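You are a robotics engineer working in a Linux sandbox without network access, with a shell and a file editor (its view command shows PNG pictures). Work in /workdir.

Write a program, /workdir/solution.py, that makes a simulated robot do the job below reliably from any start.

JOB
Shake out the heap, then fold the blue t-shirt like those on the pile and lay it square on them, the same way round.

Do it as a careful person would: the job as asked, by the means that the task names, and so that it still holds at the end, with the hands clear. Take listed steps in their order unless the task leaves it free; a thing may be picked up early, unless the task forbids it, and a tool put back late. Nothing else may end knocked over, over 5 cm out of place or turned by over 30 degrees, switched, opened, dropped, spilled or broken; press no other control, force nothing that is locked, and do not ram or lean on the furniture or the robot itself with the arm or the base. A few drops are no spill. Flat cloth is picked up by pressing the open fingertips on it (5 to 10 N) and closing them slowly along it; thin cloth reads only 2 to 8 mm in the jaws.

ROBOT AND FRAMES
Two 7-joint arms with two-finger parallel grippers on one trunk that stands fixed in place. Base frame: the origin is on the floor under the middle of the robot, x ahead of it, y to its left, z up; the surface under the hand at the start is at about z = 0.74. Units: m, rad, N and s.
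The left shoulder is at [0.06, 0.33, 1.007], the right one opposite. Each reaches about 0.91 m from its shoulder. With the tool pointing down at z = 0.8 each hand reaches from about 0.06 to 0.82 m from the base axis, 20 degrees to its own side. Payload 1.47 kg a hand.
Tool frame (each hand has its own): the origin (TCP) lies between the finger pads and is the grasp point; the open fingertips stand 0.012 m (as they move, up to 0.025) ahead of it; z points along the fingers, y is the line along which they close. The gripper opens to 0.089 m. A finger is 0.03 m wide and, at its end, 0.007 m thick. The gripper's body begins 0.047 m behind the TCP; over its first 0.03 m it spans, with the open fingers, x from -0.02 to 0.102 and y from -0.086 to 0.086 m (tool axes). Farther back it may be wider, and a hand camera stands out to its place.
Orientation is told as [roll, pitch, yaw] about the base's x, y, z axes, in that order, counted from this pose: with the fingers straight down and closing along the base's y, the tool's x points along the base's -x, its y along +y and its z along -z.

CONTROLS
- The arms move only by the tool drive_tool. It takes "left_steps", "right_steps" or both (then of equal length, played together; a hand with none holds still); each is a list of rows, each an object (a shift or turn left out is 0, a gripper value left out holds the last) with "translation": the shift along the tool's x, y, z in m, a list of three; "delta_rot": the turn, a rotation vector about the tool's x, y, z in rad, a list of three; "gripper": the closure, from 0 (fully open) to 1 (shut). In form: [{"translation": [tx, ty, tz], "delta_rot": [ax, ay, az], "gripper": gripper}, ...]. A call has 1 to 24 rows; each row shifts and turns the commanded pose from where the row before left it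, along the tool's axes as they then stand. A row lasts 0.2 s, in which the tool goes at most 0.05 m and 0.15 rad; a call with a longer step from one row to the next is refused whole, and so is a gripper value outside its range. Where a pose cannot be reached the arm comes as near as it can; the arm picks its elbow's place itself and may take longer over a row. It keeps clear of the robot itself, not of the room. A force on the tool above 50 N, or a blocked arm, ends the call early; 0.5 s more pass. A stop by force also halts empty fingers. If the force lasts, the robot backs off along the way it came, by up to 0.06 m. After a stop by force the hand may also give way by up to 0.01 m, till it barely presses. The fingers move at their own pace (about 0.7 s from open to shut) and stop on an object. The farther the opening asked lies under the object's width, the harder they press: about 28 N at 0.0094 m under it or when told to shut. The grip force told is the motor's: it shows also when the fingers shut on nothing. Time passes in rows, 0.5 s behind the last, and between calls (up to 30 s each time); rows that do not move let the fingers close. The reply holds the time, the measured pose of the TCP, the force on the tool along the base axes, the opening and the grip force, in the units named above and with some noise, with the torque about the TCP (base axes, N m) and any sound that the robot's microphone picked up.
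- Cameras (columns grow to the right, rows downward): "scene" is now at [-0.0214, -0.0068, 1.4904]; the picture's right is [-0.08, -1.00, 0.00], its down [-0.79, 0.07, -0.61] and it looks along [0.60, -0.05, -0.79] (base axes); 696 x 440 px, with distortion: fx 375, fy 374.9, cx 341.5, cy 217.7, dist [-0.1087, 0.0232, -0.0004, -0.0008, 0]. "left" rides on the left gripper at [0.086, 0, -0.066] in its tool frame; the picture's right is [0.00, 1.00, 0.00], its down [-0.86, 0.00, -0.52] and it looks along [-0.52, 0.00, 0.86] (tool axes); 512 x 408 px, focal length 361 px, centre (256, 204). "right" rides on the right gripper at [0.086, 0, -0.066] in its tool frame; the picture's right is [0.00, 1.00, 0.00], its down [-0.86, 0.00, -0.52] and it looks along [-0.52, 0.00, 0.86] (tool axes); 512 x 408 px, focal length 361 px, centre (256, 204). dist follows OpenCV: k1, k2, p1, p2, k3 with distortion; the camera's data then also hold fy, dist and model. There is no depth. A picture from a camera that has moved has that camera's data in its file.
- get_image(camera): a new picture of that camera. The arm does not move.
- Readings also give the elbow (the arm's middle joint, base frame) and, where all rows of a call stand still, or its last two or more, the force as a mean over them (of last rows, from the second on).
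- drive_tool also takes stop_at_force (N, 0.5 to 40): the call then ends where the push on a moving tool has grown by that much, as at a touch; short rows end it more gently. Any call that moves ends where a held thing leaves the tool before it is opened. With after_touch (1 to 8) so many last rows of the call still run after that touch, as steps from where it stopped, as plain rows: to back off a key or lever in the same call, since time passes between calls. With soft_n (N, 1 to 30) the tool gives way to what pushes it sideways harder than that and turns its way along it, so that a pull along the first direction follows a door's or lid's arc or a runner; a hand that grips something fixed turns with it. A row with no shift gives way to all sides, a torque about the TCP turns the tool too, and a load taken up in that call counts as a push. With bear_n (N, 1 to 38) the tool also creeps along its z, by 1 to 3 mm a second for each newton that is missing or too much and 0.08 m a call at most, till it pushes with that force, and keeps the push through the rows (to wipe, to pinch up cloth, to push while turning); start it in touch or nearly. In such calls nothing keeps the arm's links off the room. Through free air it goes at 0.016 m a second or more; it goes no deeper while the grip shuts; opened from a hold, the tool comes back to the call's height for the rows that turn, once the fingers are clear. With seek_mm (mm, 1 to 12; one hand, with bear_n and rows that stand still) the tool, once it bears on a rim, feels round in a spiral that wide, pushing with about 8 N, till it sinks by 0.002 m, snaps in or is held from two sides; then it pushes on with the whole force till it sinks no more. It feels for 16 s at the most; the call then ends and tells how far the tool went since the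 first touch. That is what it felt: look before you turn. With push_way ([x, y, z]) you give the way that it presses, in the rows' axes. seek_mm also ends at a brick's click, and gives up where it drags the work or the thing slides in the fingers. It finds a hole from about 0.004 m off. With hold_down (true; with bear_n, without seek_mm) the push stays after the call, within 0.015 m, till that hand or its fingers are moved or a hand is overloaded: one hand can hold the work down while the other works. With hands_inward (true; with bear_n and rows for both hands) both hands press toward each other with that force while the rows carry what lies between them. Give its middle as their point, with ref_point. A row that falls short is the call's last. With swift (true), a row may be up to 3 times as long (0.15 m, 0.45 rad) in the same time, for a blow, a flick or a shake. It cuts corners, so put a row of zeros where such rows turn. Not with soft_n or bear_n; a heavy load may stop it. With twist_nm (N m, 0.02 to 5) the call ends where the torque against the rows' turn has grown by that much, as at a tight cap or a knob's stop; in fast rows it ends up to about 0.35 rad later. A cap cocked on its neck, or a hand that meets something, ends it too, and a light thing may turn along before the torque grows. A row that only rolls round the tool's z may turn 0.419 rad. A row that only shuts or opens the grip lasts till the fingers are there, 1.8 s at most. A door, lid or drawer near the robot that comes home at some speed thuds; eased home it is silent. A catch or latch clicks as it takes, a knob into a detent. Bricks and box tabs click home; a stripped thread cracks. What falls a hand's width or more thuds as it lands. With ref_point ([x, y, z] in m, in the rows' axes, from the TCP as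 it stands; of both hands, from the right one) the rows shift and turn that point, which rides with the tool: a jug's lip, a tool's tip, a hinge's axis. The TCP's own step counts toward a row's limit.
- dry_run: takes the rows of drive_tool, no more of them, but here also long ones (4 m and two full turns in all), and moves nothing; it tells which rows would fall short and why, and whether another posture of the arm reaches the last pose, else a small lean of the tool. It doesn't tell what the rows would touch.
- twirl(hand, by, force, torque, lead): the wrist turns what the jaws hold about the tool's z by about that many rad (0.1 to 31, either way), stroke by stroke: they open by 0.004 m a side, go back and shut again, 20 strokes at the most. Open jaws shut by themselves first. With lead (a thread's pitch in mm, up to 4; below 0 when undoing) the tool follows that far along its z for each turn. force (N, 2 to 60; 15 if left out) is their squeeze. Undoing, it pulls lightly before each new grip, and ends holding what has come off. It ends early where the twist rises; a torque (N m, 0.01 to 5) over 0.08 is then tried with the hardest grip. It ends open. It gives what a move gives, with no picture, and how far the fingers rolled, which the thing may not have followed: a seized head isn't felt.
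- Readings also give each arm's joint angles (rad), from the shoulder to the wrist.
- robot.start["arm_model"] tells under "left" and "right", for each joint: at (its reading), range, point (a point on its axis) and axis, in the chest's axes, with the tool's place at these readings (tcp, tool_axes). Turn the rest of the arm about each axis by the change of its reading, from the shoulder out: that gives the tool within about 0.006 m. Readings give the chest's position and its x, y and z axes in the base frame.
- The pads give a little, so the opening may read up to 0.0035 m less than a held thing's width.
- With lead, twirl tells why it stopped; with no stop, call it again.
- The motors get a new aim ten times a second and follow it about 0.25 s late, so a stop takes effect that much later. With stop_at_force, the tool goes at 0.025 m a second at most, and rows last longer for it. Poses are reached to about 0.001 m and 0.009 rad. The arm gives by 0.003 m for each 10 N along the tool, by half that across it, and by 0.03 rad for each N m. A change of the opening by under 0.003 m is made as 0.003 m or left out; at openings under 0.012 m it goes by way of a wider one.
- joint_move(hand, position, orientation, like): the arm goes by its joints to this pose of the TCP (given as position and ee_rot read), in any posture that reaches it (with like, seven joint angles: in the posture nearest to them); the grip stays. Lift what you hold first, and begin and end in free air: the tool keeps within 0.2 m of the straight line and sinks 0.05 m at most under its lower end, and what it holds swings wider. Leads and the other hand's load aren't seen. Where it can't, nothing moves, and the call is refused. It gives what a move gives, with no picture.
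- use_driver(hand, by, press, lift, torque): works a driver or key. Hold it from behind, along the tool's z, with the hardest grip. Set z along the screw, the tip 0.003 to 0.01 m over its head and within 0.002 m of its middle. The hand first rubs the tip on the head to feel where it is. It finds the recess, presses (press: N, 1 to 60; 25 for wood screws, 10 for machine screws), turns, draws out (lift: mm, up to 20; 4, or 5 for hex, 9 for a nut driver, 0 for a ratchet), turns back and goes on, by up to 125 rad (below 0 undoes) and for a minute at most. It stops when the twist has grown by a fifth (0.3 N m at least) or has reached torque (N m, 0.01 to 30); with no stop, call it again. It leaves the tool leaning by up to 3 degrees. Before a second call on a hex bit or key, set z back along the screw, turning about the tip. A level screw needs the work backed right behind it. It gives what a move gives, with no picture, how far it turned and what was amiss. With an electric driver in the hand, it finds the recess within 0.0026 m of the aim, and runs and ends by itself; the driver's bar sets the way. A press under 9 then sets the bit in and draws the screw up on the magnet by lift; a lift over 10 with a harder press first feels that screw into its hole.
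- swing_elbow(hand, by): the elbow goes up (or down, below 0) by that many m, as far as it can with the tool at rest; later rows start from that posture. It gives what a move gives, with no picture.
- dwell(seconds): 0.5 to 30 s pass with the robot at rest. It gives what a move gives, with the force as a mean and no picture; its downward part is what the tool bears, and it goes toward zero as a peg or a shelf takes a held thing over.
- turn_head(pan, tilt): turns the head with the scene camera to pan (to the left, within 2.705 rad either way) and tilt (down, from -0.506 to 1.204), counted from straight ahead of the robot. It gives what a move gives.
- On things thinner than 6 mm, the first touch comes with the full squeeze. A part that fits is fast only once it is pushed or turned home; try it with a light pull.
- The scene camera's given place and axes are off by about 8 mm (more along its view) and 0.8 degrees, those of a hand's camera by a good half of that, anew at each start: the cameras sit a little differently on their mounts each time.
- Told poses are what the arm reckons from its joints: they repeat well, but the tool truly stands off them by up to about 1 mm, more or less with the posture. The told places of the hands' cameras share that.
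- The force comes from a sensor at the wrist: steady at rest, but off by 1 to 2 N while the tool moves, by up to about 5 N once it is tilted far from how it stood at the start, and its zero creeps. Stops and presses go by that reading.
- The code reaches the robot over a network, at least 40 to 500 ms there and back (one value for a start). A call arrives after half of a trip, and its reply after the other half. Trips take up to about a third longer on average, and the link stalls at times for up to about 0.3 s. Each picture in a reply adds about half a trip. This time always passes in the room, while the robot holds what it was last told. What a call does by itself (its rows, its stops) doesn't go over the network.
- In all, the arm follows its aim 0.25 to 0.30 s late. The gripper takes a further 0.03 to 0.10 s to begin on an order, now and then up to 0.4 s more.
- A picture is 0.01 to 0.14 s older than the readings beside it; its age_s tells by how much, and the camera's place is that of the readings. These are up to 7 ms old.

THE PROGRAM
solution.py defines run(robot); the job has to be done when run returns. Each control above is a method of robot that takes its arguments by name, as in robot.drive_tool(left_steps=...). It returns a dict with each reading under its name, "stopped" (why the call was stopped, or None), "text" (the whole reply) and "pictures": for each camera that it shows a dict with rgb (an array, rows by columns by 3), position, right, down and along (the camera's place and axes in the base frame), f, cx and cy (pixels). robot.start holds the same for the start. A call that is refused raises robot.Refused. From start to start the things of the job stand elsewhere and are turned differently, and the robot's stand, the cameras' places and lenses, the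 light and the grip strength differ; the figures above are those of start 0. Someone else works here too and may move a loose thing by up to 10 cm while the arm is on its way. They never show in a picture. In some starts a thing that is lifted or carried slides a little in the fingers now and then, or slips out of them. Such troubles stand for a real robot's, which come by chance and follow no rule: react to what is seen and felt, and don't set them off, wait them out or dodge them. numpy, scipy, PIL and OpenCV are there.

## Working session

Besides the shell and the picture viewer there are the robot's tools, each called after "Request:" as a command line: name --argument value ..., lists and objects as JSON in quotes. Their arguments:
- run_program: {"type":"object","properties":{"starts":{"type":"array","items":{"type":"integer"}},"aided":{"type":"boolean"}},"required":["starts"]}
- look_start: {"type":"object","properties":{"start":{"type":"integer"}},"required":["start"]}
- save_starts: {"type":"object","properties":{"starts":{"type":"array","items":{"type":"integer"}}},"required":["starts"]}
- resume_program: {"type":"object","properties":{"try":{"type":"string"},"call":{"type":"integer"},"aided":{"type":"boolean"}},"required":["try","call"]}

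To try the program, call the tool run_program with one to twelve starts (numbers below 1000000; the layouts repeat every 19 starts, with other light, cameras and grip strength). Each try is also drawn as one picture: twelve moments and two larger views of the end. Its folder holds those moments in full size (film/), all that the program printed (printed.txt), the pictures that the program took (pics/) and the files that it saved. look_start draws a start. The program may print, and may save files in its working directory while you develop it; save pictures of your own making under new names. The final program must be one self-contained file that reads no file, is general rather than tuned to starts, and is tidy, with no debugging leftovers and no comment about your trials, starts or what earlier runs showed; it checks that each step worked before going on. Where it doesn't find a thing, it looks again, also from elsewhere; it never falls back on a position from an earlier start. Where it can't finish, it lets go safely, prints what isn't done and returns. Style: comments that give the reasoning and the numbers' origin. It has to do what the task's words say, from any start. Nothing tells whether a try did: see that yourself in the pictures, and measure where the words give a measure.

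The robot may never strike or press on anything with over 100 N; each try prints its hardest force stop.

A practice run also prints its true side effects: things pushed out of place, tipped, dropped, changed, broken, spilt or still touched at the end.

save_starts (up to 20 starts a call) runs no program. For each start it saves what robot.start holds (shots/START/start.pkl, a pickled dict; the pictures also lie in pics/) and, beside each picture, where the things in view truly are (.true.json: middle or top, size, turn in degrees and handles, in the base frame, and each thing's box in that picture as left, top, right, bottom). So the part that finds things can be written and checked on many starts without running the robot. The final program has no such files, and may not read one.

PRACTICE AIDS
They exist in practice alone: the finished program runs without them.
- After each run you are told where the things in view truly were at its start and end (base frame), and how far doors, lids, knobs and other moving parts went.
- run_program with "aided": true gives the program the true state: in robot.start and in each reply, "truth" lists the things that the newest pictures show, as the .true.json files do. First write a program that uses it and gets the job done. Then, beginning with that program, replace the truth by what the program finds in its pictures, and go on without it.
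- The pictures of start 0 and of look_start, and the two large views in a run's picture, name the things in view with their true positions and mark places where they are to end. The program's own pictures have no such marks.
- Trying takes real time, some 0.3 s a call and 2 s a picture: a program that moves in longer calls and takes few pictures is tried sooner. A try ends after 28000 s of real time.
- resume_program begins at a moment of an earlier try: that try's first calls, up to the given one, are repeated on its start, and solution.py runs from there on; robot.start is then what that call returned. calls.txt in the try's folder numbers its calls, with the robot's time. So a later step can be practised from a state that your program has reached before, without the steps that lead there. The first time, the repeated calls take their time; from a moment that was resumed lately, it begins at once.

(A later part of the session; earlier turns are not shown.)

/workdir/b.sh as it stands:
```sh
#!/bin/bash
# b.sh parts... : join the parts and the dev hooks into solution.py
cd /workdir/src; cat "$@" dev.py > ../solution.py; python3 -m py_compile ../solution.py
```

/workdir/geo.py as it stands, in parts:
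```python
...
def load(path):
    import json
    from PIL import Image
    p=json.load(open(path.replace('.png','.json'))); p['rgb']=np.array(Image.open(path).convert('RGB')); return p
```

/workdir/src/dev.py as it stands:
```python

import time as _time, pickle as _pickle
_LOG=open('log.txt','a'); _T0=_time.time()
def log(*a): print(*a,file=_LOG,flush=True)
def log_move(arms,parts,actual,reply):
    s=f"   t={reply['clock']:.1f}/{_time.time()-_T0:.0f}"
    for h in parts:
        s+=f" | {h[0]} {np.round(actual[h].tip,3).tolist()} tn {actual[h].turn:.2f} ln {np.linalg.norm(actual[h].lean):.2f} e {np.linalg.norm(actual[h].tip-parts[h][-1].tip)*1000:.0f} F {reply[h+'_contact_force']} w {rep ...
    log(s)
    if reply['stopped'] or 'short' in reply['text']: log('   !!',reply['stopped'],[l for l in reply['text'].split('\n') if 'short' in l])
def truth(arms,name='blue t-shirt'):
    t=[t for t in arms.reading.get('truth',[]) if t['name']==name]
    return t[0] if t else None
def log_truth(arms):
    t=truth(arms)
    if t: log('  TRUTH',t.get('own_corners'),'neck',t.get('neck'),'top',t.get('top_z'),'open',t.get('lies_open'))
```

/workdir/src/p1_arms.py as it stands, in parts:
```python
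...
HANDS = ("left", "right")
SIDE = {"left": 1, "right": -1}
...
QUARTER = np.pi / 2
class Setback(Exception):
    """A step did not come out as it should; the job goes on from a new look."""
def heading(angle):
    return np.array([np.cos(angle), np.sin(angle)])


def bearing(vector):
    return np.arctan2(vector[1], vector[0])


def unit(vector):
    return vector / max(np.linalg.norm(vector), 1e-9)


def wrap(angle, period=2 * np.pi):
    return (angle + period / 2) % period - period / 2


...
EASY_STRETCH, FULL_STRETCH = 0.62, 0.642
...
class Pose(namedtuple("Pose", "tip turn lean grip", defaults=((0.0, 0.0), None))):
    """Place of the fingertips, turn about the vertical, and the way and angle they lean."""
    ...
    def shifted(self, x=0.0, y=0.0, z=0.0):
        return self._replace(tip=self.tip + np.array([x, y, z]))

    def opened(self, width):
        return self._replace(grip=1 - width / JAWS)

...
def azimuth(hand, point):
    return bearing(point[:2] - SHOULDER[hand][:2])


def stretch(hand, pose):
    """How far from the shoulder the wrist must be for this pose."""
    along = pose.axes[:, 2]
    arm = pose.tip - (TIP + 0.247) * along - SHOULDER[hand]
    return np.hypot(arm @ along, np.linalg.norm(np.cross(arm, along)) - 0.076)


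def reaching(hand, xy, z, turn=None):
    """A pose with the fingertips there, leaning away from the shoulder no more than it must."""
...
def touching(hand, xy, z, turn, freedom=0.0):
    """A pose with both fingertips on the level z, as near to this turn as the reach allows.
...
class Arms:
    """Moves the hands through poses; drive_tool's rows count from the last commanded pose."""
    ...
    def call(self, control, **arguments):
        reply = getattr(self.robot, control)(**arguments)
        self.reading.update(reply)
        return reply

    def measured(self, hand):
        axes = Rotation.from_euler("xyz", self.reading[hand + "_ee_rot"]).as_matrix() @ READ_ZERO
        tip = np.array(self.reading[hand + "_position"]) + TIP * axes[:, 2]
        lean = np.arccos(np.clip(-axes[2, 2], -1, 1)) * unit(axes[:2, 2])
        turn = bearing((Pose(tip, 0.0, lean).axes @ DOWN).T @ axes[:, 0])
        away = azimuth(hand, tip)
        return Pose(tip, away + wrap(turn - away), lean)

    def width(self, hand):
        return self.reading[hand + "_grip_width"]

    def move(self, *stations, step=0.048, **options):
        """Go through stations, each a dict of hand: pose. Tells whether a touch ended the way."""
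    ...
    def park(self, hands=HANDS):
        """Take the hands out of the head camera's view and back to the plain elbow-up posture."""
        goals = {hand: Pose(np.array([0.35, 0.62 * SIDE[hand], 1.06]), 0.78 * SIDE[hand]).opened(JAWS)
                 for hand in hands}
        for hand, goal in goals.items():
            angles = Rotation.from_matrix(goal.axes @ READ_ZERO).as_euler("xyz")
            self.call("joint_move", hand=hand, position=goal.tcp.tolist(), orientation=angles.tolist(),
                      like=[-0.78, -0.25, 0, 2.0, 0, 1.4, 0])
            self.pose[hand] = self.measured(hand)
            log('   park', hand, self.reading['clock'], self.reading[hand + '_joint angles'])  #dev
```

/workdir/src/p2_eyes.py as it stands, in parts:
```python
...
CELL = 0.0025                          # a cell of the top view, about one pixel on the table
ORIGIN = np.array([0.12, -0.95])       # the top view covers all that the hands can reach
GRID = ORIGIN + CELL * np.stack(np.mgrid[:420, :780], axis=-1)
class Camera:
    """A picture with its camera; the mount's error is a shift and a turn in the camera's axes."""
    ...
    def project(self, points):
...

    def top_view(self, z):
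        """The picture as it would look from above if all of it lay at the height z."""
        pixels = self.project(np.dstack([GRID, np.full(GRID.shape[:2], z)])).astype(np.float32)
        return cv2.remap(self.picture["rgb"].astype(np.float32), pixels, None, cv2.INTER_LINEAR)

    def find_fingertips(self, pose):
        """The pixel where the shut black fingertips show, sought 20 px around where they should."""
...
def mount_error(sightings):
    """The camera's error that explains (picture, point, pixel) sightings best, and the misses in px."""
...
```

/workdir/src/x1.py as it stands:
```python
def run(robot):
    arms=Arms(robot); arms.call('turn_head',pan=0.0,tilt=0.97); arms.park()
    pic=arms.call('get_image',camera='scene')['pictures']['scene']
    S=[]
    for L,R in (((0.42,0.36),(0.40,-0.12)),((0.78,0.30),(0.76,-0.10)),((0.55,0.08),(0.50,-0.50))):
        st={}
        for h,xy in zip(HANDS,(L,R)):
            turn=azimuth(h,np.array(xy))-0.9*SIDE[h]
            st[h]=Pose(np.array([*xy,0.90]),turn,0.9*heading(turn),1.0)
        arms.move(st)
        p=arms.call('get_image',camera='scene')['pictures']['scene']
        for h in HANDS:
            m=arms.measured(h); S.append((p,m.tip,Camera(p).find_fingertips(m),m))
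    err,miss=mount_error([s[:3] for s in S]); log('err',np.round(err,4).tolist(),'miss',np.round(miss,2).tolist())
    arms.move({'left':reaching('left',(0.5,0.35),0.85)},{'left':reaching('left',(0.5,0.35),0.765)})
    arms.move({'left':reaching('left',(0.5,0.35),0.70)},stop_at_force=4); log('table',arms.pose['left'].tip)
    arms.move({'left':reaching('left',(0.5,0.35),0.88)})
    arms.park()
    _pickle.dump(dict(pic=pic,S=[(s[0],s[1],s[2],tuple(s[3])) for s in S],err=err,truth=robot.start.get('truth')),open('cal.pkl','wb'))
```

View /workdir/pics/s.png

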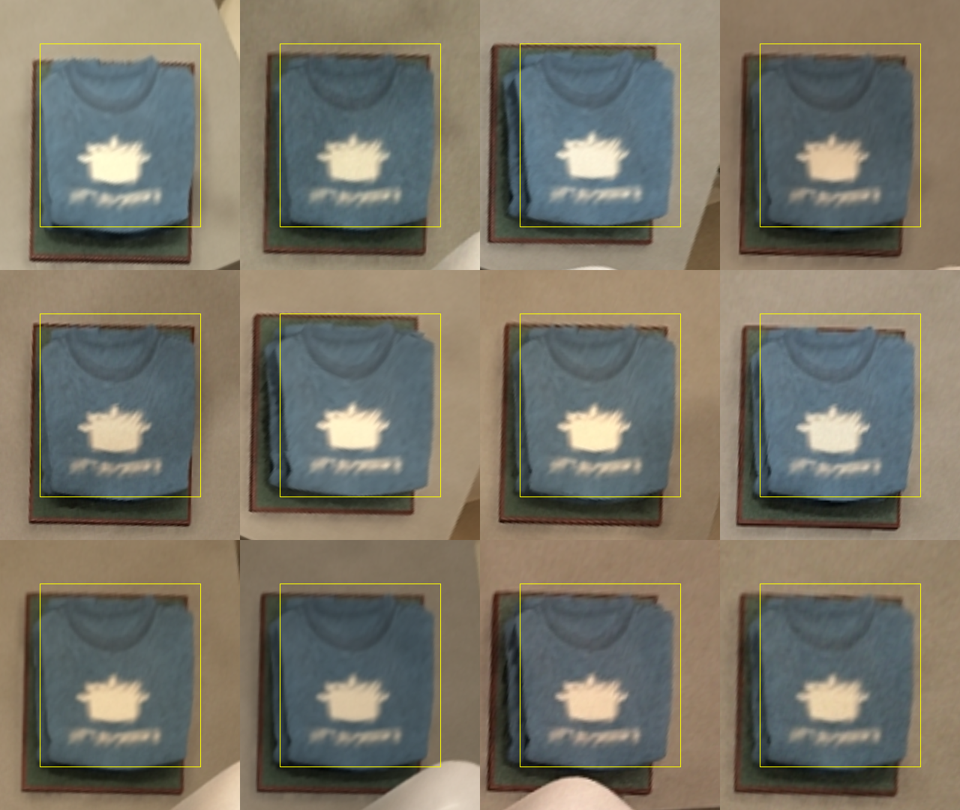

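```bash
cd /workdir/src; cat > p3_find.py <<'E'

# The garment, measured on top views of it lying flat and of the pile.
HALF_WIDTH, LENGTH, AREA = 0.175, 0.48, 0.18
FOLDED_WIDTH, FOLDED_LENGTH = 0.215, 0.244
PILE_HEIGHT = 0.05             # the board and two shirts
PILE_TEXT = np.array([-0.081, 0.003])      # the line of text from the pile's middle: to the collar, to the left


class Place(namedtuple("Place", "point angle")):
    """A point on the table with a direction; for a shirt that is the way to its collar."""

    def at(self, ahead=0.0, left=0.0):
        return self.point + ahead * heading(self.angle) + left * heading(self.angle + QUARTER)

    def local(self, points):
        """How far ahead and how far to the left these points lie."""
        return (points - self.point) @ heading(self.angle), (points - self.point) @ heading(self.angle + QUARTER)


def disc(radius):
    return cv2.getStructuringElement(cv2.MORPH_ELLIPSE, (2 * int(radius / CELL) + 1,) * 2)


def pieces(mask):
    """The connected parts of a mask, the largest first, without specks."""
    labels, _ = ndimage.label(mask)
    sizes = np.bincount(labels.ravel())[1:]
    return [labels == k + 1 for k in np.argsort(-sizes) if sizes[k] * CELL ** 2 > 0.0005]


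class View:
    """A top view at one height, with its colours told as multiples of the table's own."""

    def __init__(self, camera, z):
        self.camera, self.z = camera, z
        top = camera.top_view(z)
        middle = (abs(GRID[..., 0] - 0.75) < 0.3) & (abs(GRID[..., 1] - 0.05) < 0.4)
        blueness = np.log((top[..., 2] + 4) / (top[..., 0] + 4))
        bare = middle & (blueness < np.percentile(blueness[middle], 40))
        self.colour = cv2.GaussianBlur(top / np.median(top[bare], axis=0), (0, 0), 0.7)
        # Under any light the cloth has some 1.65 times the table's share of blue; cut halfway.
        self.blue = self.colour[..., 2] > 1.3 * self.colour[..., 0] + 0.02
        self.cloth = ndimage.binary_fill_holes(cv2.morphologyEx(self.blue.astype(np.uint8), cv2.MORPH_CLOSE, disc(0.005)))

    def near_edge(self):
        """The table's front edge: coming from the middle, the first sharp line across the view."""
        strip = np.log(self.colour[:, abs(GRID[0, :, 1]) < 0.3, 1] + 0.05)
        steps = np.median(strip[2:] - strip[:-2], axis=1)
        x = GRID[1:-1, 0, 0]
        return max(x[(steps > 0.08) & (x < 0.6)], default=ORIGIN[0])

    def prints(self):
        """Each print in view, a white pot over a line of text, as the Place of that line."""
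        red = self.colour[..., 0]
        found = []
        for pot in pieces(self.cloth & ~self.blue & (self.colour[..., 1] > 1.1)):
            if not 0.002 < pot.sum() * CELL ** 2 < 0.006:
                continue
            centre = GRID[pot].mean(axis=0)
            near = (np.linalg.norm(GRID - centre, axis=-1) < 0.095) & ndimage.binary_erosion(self.cloth, iterations=2)
            plain = np.median(red[near & self.blue])
            ink = np.clip(red / plain - 1.25, 0, 1) * (near & ~ndimage.binary_dilation(pot, iterations=3))
            if ink.sum() < 20:
                continue
            line = Place(centre, bearing(centre - np.tensordot(ink, GRID, 2) / ink.sum()))
            line = Place(line.at(-0.048), line.angle)       # the text stands 0.048 m under the pot's middle
            for band in (0.02, 0.014, 0.014):
                weight = ink * (abs(line.local(GRID)[0]) < band) + 1e-12
                point = np.tensordot(weight, GRID, 2) / weight.sum()
                spreads, ways = np.linalg.eigh(np.cov(GRID.reshape(-1, 2).T, aweights=weight.ravel()))
                line = Place(point, line.angle + wrap(bearing(ways[:, 0]) - line.angle, np.pi))
            # A whole line is 0.13 m long and so spreads by 0.13 / sqrt(12) = 0.038 m.
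            if 0.03 < np.sqrt(spreads[1]) < 0.045 and abs(line.local(centre)[0] - 0.048) < 0.012:
                found.append(line)
        return found

    def pile(self):
        """The pile's Place: the print that has the dark board showing around it, or None."""
        board = ~self.cloth & (self.colour[..., 1] < 0.65)
        best, most = None, 0.002 / CELL ** 2
        for line in self.prints():
            place = Place(line.at(*-PILE_TEXT), line.angle)
            ahead, left = place.local(GRID)
            count = (board & (abs(ahead) < 0.17) & (abs(left) < 0.15)).sum()
            if count > most:
                best, most = place, count
        return best

    def covered_by(self, pile, foot, height, margin):
        """The cells that a box on the pile's place hides in this view."""
        eye = self.camera.place
        corners = np.array([[*pile.at(a * (FOLDED_LENGTH / 2 + margin), b * (FOLDED_WIDTH / 2 + margin)), z]
                            for a in (-1, 1) for b in (-1, 1) for z in (foot, foot + height)])
        seen = eye[:2] + (corners[:, :2] - eye[:2]) * ((eye[2] - self.z) / (eye[2] - corners[:, 2:]))
        cells = np.round((seen - ORIGIN) / CELL)[:, ::-1].astype(np.int32)
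        return cv2.fillConvexPoly(np.zeros(GRID.shape[:2], np.uint8), cv2.convexHull(cells), 1) > 0


class Outline:
    """The shirt's outline on the table, and the places on it that are worth taking hold of."""

    def __init__(self, mask):
        self.mask = mask
        self.points = GRID[mask]
        self.area = len(self.points) * CELL ** 2
        self.middle = self.points.mean(axis=0)

    def inside(self, corner, depth):
        """A point so far inside a corner, toward the cloth around it."""
        around = self.points[np.linalg.norm(self.points - corner, axis=1) < 0.05]
        return corner + depth * unit(around.mean(axis=0) - corner)

    def loose_end(self):
        """The end that sticks out farthest from the bulk: most likely a sleeve or a corner."""
        depth = ndimage.distance_transform_edt(self.mask) * CELL
        from_bulk = ndimage.distance_transform_edt(depth < min(0.045, 0.8 * depth.max()))
        return self.inside(self.points[from_bulk[self.mask].argmax()], 0.022)

    def farthest(self, way):
        return self.inside(self.points[(self.points @ way).argmax()], 0.02)

    def wide_corners(self):
        """Two corners to open a shirt that lies doubled over its diagonal.

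        It then shows as a triangle. The diagonal runs from a sleeve to a hem corner, and the
        apex is the other sleeve or its shoulder; the apex's longer side joins the sleeves.
        """
        hull = cv2.convexHull(self.points.astype(np.float32))
        hull = cv2.approxPolyDP(hull, 0.004, True)[:, 0].astype(float)
        corners = max(combinations(hull, 3), key=lambda three: abs(np.linalg.det(np.subtract(three[1:], three[0]))))
        sides = sorted(combinations(corners, 2), key=lambda two: np.linalg.norm(two[0] - two[1]))
        return [self.inside(corner, 0.02) for corner in sides[1]]

    def hem(self):
        """(fit, corners): where a straight end of the body's width with square corners fits best."""
        cell = 2 * CELL
        image = cv2.resize(self.mask.astype(np.float32), None, fx=0.5, fy=0.5, interpolation=cv2.INTER_AREA)
        offsets = cell * np.stack(np.mgrid[-50:51, -50:51], axis=-1)
        best = (-1, None)
        for angle in np.radians(np.arange(0, 360, 4)):
            ahead, left = Place(np.zeros(2), angle).local(offsets)
            depth = np.minimum(ahead, 0.168 - abs(left))     # a laid hem is some 0.335 m wide
            inner = (depth > 0.008) & (depth < 0.035) & (ahead < 0.13)
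            outer = (depth < -0.012) & (depth > -0.04) & (ahead < 0.13)
            score = cv2.filter2D(image, -1, (inner / inner.sum() - outer / outer.sum()).astype(np.float32),
                                 borderType=cv2.BORDER_CONSTANT)
            cells = np.unravel_index(score.argmax(), score.shape)
            if score[cells] > best[0]:
                best = (score[cells], Place(ORIGIN + cell * np.array(cells) + CELL / 2, angle))
        fit, hem = best
        ahead, left = hem.local(self.points)
        corners = [self.points[(side * left - ahead - (abs(ahead - 0.03) > 0.06) - (abs(left) > 0.2)).argmax()]
                   for side in (1, -1)]
        return fit, [self.inside(corner, 0.025) for corner in corners]

    def sides(self, line, start, end):
        """Where the two side edges run between two distances ahead of a line: (ahead, left, right)."""
        ahead, left = line.local(self.points)
        rows = [(a, left[band].max(), left[band].min()) for a in np.arange(start, end, 0.01)
                if (band := abs(ahead - a) < CELL).any()]
        return np.array(rows).reshape(-1, 3).T

E
cd ..; cat > t5.py <<'E'
import pickle,glob,numpy as np,cv2,time
from PIL import Image
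exec(''.join(open('src/'+f).read() for f in ('p1_arms.py','p2_eyes.py','p3_find.py')))
T=[]
for f in sorted(glob.glob('runs/025_*/cal.pkl')):
    d=pickle.load(open(f,'rb')); cam=Camera(d['pic'],d['err']); t0=time.time()
    t=[a for a in d['truth'] if a['name'].startswith('folded')][0]; c=np.array(t['centre'][:2]); th=np.radians(t['yaw']+90)
    pile=View(cam,0.79).pile(); v=View(cam,0.745); ne=v.near_edge()
    m=pieces(v.cloth&~v.covered_by(pile,0.745,0.045,0.015)&(GRID[...,0]>ne-0.05))[0]; o=Outline(m); e=o.loose_end()
    print(f[9:17],np.round((pile.point-c)*1000,1),round(np.degrees(pile.angle-th),1),'near',round(ne,3),'area',round(o.area,3),'hem',round(o.hem()[0],2),round(time.time()-t0,2))
    im=np.clip(cam.top_view(0.745),0,255).astype(np.uint8); im[v.cloth&~m]//=2; im[m&~ndimage.binary_erosion(m)]=(255,255,0)
    im[abs(GRID[...,0]-ne)<0.002]=(0,255,0); im[np.linalg.norm(GRID-e,axis=-1)<0.006]=(255,0,0)
    T.append(im[::-1,::-1][130:,150:690])
Image.fromarray(np.vstack([np.hstack(T[i*3:i*3+3]) for i in range(4)])).save('pics/s.png')
E
python3 t5.py
```

```text
start0/c [-2.8 -2.1] -0.7 near 0.372 area 0.033 hem 0.62 1.58
start1/c [-0.1 -1.4] 0.0 near 0.275 area 0.034 hem 0.6 1.45
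start11/ [ 3.5 -0.5] 0.0 near 0.275 area 0.034 hem 0.61 1.38
start13/ [-0.3 -2.6] 0.2 near 0.322 area 0.034 hem 0.62 1.44
start14/ [-1.7 -4.9] -0.5 near 0.272 area 0.034 hem 0.63 1.43
start15/ [ 2.5 -1. ] -0.3 near 0.272 area 0.033 hem 0.62 1.44
start17/ [ 0.5 -2.2] -1.0 near 0.372 area 0.035 hem 0.63 1.34
start2/c [-1.5 -2. ] -1.1 near 0.372 area 0.035 hem 0.63 1.45
start4/c [-0.6 -1.1] -0.5 near 0.225 area 0.032 hem 0.59 1.43
start5/c [-0.3 -1.4] -0.4 near 0.225 area 0.034 hem 0.61 1.42
start6/c [0.4 0.2] -0.6 near 0.272 area 0.036 hem 0.61 1.41
start7/c [ 0.1 -1.7] -0.9 near 0.372 area 0.034 hem 0.64 1.65
```

View /workdir/pics/s.png

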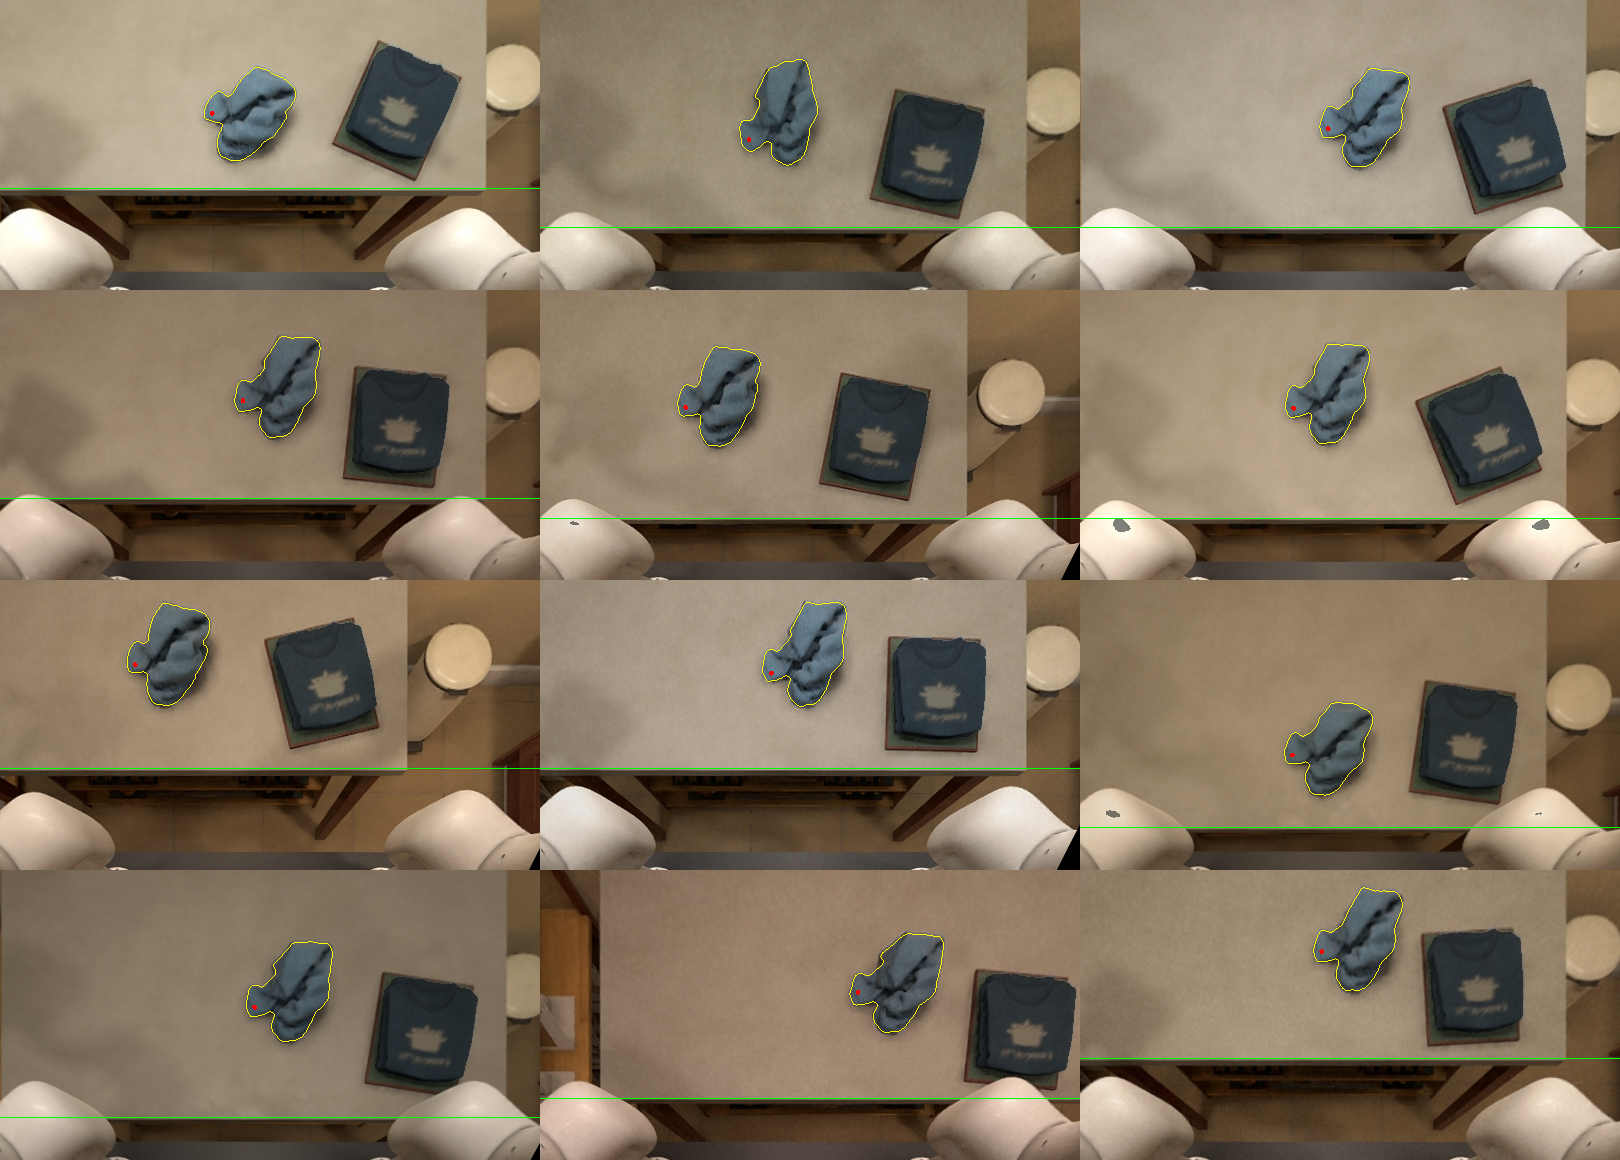

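```bash
cd /workdir/src; python3 - <<'E'
import re
s=open('p1_arms.py').read()
s=s.replace("Pose(np.array([0.35, 0.62 * SIDE[hand], 1.06]), 0.78 * SIDE[hand])","Pose(np.array([0.46, 0.58 * SIDE[hand], 1.08]), 0.56 * SIDE[hand])").replace("like=[-0.78, -0.25, 0, 2.0, 0, 1.4, 0]","like=[-0.56, -0.1, 0, 1.8, 0, 1.45, 0]")
open('p1_arms.py','w').write(s)
s=open('p2_eyes.py').read()
s=s.replace('''    def top_view(self, z):
        """The picture as it would look from above if all of it lay at the height z."""
        pixels = self.project(np.dstack([GRID, np.full(GRID.shape[:2], z)])).astype(np.float32)
        return cv2.remap(self.picture["rgb"].astype(np.float32), pixels, None, cv2.INTER_LINEAR)
''','''    def sample(self, points):
        pixels = self.project(points).astype(np.float32)
        return cv2.remap(self.picture["rgb"].astype(np.float32), pixels, None, cv2.INTER_LINEAR)

    def top_view(self, z):
        """The picture as it would look from above if all of it lay at the height z."""
        return self.sample(np.dstack([GRID, np.full(GRID.shape[:2], z)]))
''')
open('p2_eyes.py','w').write(s)
s=open('p3_find.py').read()
s=s.replace('''        self.colour = cv2.GaussianBlur(top / np.median(top[bare], axis=0), (0, 0), 0.7)
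        # Under any light the cloth has some 1.65 times the table's share of blue; cut halfway.
        self.blue = self.colour[..., 2] > 1.3 * self.colour[..., 0] + 0.02
''','''        self.table_colour = np.median(top[bare], axis=0)
        self.colour = cv2.GaussianBlur(top / self.table_colour, (0, 0), 0.7)
        self.blue = is_blue(self.colour)
''').replace('''class View:''','''def is_blue(colour):
    """Under any light the cloth has some 1.65 times the table's share of blue; cut halfway."""
    return colour[..., 2] > 1.3 * colour[..., 0] + 0.02


class View:''').replace("PILE_TEXT = np.array([-0.081, 0.003])","PILE_TEXT = np.array([-0.081, 0.001])")
open('p3_find.py','w').write(s)
E
cat > p4_job.py <<'E'

# ------------------------------------------------------------------------------- the job

PINCH = 0.04         # opening for a pinch: it gathers a ridge 0.02 m high
EMPTY = 0.001        # two plies read about 0.003 m in the jaws, nothing reads 0
SLOPE = 0.8          # laying down flatter than 45 degrees keeps the cloth pulled straight


class Job:
    def __init__(self, robot):
        self.arms = Arms(robot)
        self.error = np.zeros(6)
        self.table = 0.74
        self.near = None
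        self.pile = None

    # --- getting to know the place

    def camera(self):
        return Camera(self.arms.call("get_image", camera="scene")["pictures"]["scene"], self.error)

    def prepare(self):
        self.arms.call("turn_head", pan=0.0, tilt=0.97)
        self.arms.park()
        self.calibrate()
        self.arms.park()

    def calibrate(self):
        """Correct the head camera by the fingertips, shown to it all over the working area."""
        sightings = []
        for spots in (((0.42, 0.36), (0.40, -0.12)), ((0.78, 0.30), (0.76, -0.10)), ((0.55, 0.15), (0.50, -0.50))):
            station = {}
            for hand, spot in zip(HANDS, np.array(spots)):
                turn = azimuth(hand, spot) - 0.9 * SIDE[hand]     # side-on, so the arm hides nothing
                station[hand] = Pose(np.array([*spot, self.table + 0.16]), turn, 0.9 * heading(turn), 1.0)
            self.arms.move(station)
            camera = self.camera()
            for hand in HANDS:
                pose = self.arms.measured(hand)
                sightings.append((camera.picture, pose.tip, camera.find_fingertips(pose)))
        self.error, misses = mount_error(sightings)
        log('err', np.round(self.error, 4).tolist(), 'miss', np.round(misses, 2).tolist())  #dev

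    def look(self):
        """The table's top view and the shirt's outline in it; also follows the pile."""
        camera = self.camera()
        self.pile = View(camera, self.table + PILE_HEIGHT).pile() or self.pile
        view = View(camera, self.table + 0.005)
        self.near = self.near or view.near_edge()
        free = ~view.covered_by(self.pile, self.table, PILE_HEIGHT, 0.015) & (GRID[..., 0] > self.near - 0.03)
        shirt = Outline(pieces(view.cloth & free)[0])
        snap(self, view, shirt)  #dev
        return view, shirt

    @property
    def clear(self):
        """Left of this y the table is free of the pile and its board."""
        return max(self.pile.at(ahead, 0.12)[1] for ahead in (-0.14, 0.15))

    @property
    def lane(self):
        """The y along which the shirt is laid: as near to the robot's middle as the pile lets it."""
        return max(0.03, self.clear + 0.23)

    # --- holding cloth

    def over(self, hand, xy, height, turn=None):
        return reaching(hand, xy, self.table + height, turn)

    def raised(self, hands, height):
        return {hand: self.over(hand, self.arms.pose[hand].tip, height, self.arms.pose[hand].turn) for hand in hands}

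    def check_hold(self, hands=HANDS):
        for hand in hands:
            if self.arms.width(hand) < EMPTY:
                raise Setback(f"the {hand} hand has no cloth")

    def pinch(self, poses, thick=False):
        """Press the open fingertips on the cloth, shut them along it and lift a little."""
        mark(poses)  #dev
        above = {hand: self.over(hand, pose.tip, 0.14, pose.turn).opened(PINCH) for hand, pose in poses.items()}
        pressed = {hand: pose.shifted(z=-0.0015) for hand, pose in poses.items()}
        near = {hand: pose.shifted(z=0.025) for hand, pose in poses.items()}
        if thick:
            self.arms.move(above, near)
            self.arms.move(pressed, stop_at_force=8)
        else:
            self.arms.move(above, near, pressed, pressed)
        # The fingertips come forward by 0.0015 m as they shut, so the hand rises by as much.
        self.arms.move({hand: self.arms.pose[hand].shifted(z=0.0015).opened(0) for hand in poses})
        self.arms.move(self.raised(poses, 0.07))
        self.check_hold(poses)

    def pinch_ends(self, points):
        """Take one point with each hand, closing along the line between them."""
        left, right = sorted(points, key=lambda point: -point[1])
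        turn = bearing(left - right) - QUARTER
        self.pinch({hand: touching(hand, point, self.table, turn, QUARTER) for hand, point in zip(HANDS, (left, right))})

    def release(self, hands=HANDS):
        self.arms.move({hand: self.arms.pose[hand].opened(0.035) for hand in hands})
        self.arms.move(self.raised(hands, 0.06), self.raised(hands, 0.2))
        self.arms.park(hands)

    def span(self):
        return np.linalg.norm(self.arms.pose["left"].tip[:2] - self.arms.pose["right"].tip[:2])

    def abreast(self, x, height, span):
        """Both hands side by side over the lane."""
        spots = {hand: np.array([x, self.lane + SIDE[hand] * span / 2]) for hand in HANDS}
        return {hand: self.over(hand, spot, height, azimuth(hand, np.array([0.8, spot[1]]))) for hand, spot in spots.items()}

    def farthest_x(self, height, span):
        for x in np.arange(0.92, 0.6, -0.01):
            poses = self.abreast(x, height, span)
            # Lying flatter than 1.15 rad, the wrist would come near the table.
            if all(stretch(hand, pose) < EASY_STRETCH and (height > 0.1 or np.linalg.norm(pose.lean) < 1.15)
                   for hand, pose in poses.items()):
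                break
        return x

    def shake(self, hands):
        rest = {hand: self.arms.pose[hand] for hand in hands}
        dipped = {hand: pose.shifted(x=-0.06, z=-0.10) for hand, pose in rest.items()}
        self.arms.move(*[dipped, dipped, rest, rest] * 2, step=0.14, swift=True)

    # --- shaking out

    def draw_out(self, shirt):
        """Hang the shirt by a loose end, lay it out long and take its other end as well."""
        end = shirt.loose_end()
        turn = wrap(bearing(end - shirt.middle) - QUARTER, np.pi)
        self.pinch({"left": touching("left", end, self.table, turn, QUARTER)}, thick=True)
        x, y = max(0.5, self.near + 0.2), self.lane - 0.13
        # The longest way across the shirt, sleeve to far hem corner, is 0.55 m.
        self.arms.move(self.raised(["left"], 0.3), {"left": self.over("left", (x, y), 0.66, 0.0)})
        self.shake(["left"])
        self.arms.move({"left": self.over("left", (x, y), 0.58, 0.0)}, {"left": self.over("left", (x, y + 0.62), 0.07, 0.0)})
        self.check_hold(["left"])
        _, shirt = self.look()
        end = shirt.farthest(heading(-QUARTER))
        self.pinch({"right": touching("right", end, self.table, 0.0, QUARTER)}, thick=True)

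    def hang_taut(self):
        """Lift the shirt by both hands, shake it and stretch it; gives the span between the hands."""
        span = self.span()
        self.arms.move(self.raised(HANDS, 0.16), self.abreast(0.55, 0.56, span - 0.02))
        self.shake(HANDS)
        self.check_hold()
        self.arms.move(self.abreast(0.55, 0.56, 0.62), stop_at_force=3)
        self.check_hold()
        log('  taut', round(span, 3), '->', round(self.span(), 3))  #dev
        return self.span() - 0.012

    def faces_robot(self, view, span):
        """Whether the shirt, hanging by its hem, shows its print, which is 0.3 m from the hem."""
        self.arms.move(self.abreast(0.55, 0.52, span))
        y, z = np.meshgrid(np.linspace(-0.06, 0.06, 25), np.linspace(0.15, 0.29, 29))
        chest = self.camera().sample(np.dstack([np.full_like(y, 0.55), self.lane + y, self.table + z]))
        share = 1 - is_blue(chest / view.table_colour).mean()
        log('  print share', round(share, 2)); log_truth(self.arms)  #dev
        return share > 0.1

    def lay(self, span, length, outward=True):
        """Draw the hanging shirt down on the table; the side that trails comes to lie on top."""
        top = LENGTH + 0.01
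        run = (top - 0.03) / SLOPE
        if outward:
            end = min(self.near + length + 0.07, self.farthest_x(0.03, span))
            start = max(0.27, end - run)
        else:
            start = min(self.near + 0.03 + run, self.farthest_x(top, span))
            end = start - run
        line = zip(np.linspace(start, end, 7), np.linspace(top, 0.03, 7))
        self.arms.move(self.abreast(start, top + 0.03, span), *(self.abreast(x, height, span) for x, height in line))
        self.check_hold()
        self.release()

    def lies_flat(self, view, shirt):
        """The Place of the print if the shirt lies open with its face up, else None."""
        for line in view.prints():
            if np.linalg.norm(line.point - shirt.middle) < 0.1 and shirt.area > 0.85 * AREA:
                return line
        return None

    def shake_out(self):
        stretched = False
        for _ in range(6):
            try:
                view, shirt = self.look()
                if line := self.lies_flat(view, shirt):
                    return line
                fit, corners = shirt.hem()
                log('STATE area', round(shirt.area, 3), 'hem', round(fit, 2))  #dev
                if fit > 0.85:
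                    self.pinch_ends(corners)
                    span = self.hang_taut()
                    self.lay(span, LENGTH, self.faces_robot(view, span))
                else:
                    if shirt.area > 0.45 * AREA:
                        self.pinch_ends(shirt.wide_corners())
                    else:
                        self.draw_out(shirt)
                    self.lay(self.hang_taut(), 0.37)
            except Setback as setback:
                log('SETBACK', setback)  #dev
                self.put_down()

    def put_down(self):
        """After a setback: lay what is still held on the free table, open both hands and park."""
        holding = [hand for hand in HANDS if EMPTY < self.arms.width(hand) < 0.02]
        self.arms.move(self.raised(HANDS, max(0.2, *(self.arms.pose[hand].tip[2] - self.table for hand in HANDS))))
        if len(holding) == 2:
            return self.lay(min(self.span(), 0.5), 0.37)
        self.arms.park([hand for hand in HANDS if hand not in holding])
        for hand in holding:
            self.arms.move({hand: self.over(hand, (self.near + 0.12, self.lane), 0.55, 0.0)},
                           {hand: self.over(hand, (self.near + 0.4, self.lane), 0.04, 0.0)})
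            self.release([hand])


def run(robot):
    job = Job(robot)
    job.prepare()
    log('FLAT', job.shake_out())
E
cat >> dev.py <<'E'
_SN=[]
def _save():
    ims=[]
    for im,txt in _SN:
        o=np.ascontiguousarray(im[::-1,::-1][40:400,130:560]); cv2.putText(o,txt,(3,14),0,0.5,(255,255,255),1); ims.append(o)
    cv2.imwrite('steps.png',np.hstack(ims)[...,::-1])
def _dot(im,p,c,r=0.006): im[np.linalg.norm(GRID-np.array(p[:2]),axis=-1)<r]=c
def snap(job,view,shirt):
    im=np.clip(view.camera.top_view(view.z),0,255).astype(np.uint8); im[shirt.mask&~ndimage.binary_erosion(shirt.mask)]=(255,255,0)
    t=truth(job.arms)
    if t and 'own_corners' in t:
        for q,c in zip(t['own_corners']+[t['neck']],[(255,128,0),(255,128,0),(0,255,0),(0,255,0),(255,0,255)]): _dot(im,q,c)
    _SN.append((im,f"{len(_SN)} t={job.arms.reading['clock']:.0f} A={shirt.area:.3f} open={t and t.get('lies_open')}")); _save()
    log('LOOK',len(_SN)-1); log_truth(job.arms)
    _pickle.dump(dict(pic=view.camera.picture,err=job.error,pile=tuple(job.pile),near=job.near,table=job.table,truth=job.arms.reading.get('truth')),open(f'look{len(_SN)-1:02d}.pkl','wb'))
def mark(poses):
    for h,p in poses.items():
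        for s in np.linspace(-0.02,0.02,17): _dot(_SN[-1][0],p.tip[:2]+s*heading(p.turn+QUARTER),(255,0,0) if h=='left' else (255,255,255),0.003)
    _save()
E
../b.sh p1_arms.py p2_eyes.py p3_find.py p4_job.py
cat > ../st.py <<'E'
import sys,glob,re
from PIL import Image,ImageDraw
# st.py run scale [starts] [first:last] : the looks of each start, one row each
run,sc=sys.argv[1],float(sys.argv[2])
ds=sorted(glob.glob(f'/workdir/runs/{run}_start*'),key=lambda d:int(d.split('start')[-1]))
if len(sys.argv)>3 and sys.argv[3]!='-': ds=[d for d in ds if d.split('start')[-1] in sys.argv[3].split(',')]
ims=[]
for d in ds:
    try: i=Image.open(d+'/steps.png')
    except Exception: continue
    if len(sys.argv)>4:
        n=i.width//430; a,b=[int(v) if v else None for v in sys.argv[4].split(':')]; r=range(n)[a:b]; i=i.crop((430*r.start,0,430*r.stop,360))
    if i.width==0: continue
    i=i.resize((int(i.width*sc),int(i.height*sc)),Image.LANCZOS); ImageDraw.Draw(i).text((3,i.height-14),d.split('_')[-1],fill=(0,255,255)); ims.append(i)
w=max(i.width for i in ims); c=max(1,1900//w); h=ims[0].height
W=Image.new('RGB',(w*min(c,len(ims)),h*((len(ims)+c-1)//c)))
for k,i in enumerate(ims): W.paste(i,((k%c)*w,(k//c)*h))
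W.save('/workdir/pics/s.png'); print(W.size)
E
```

```text
(no output)
```

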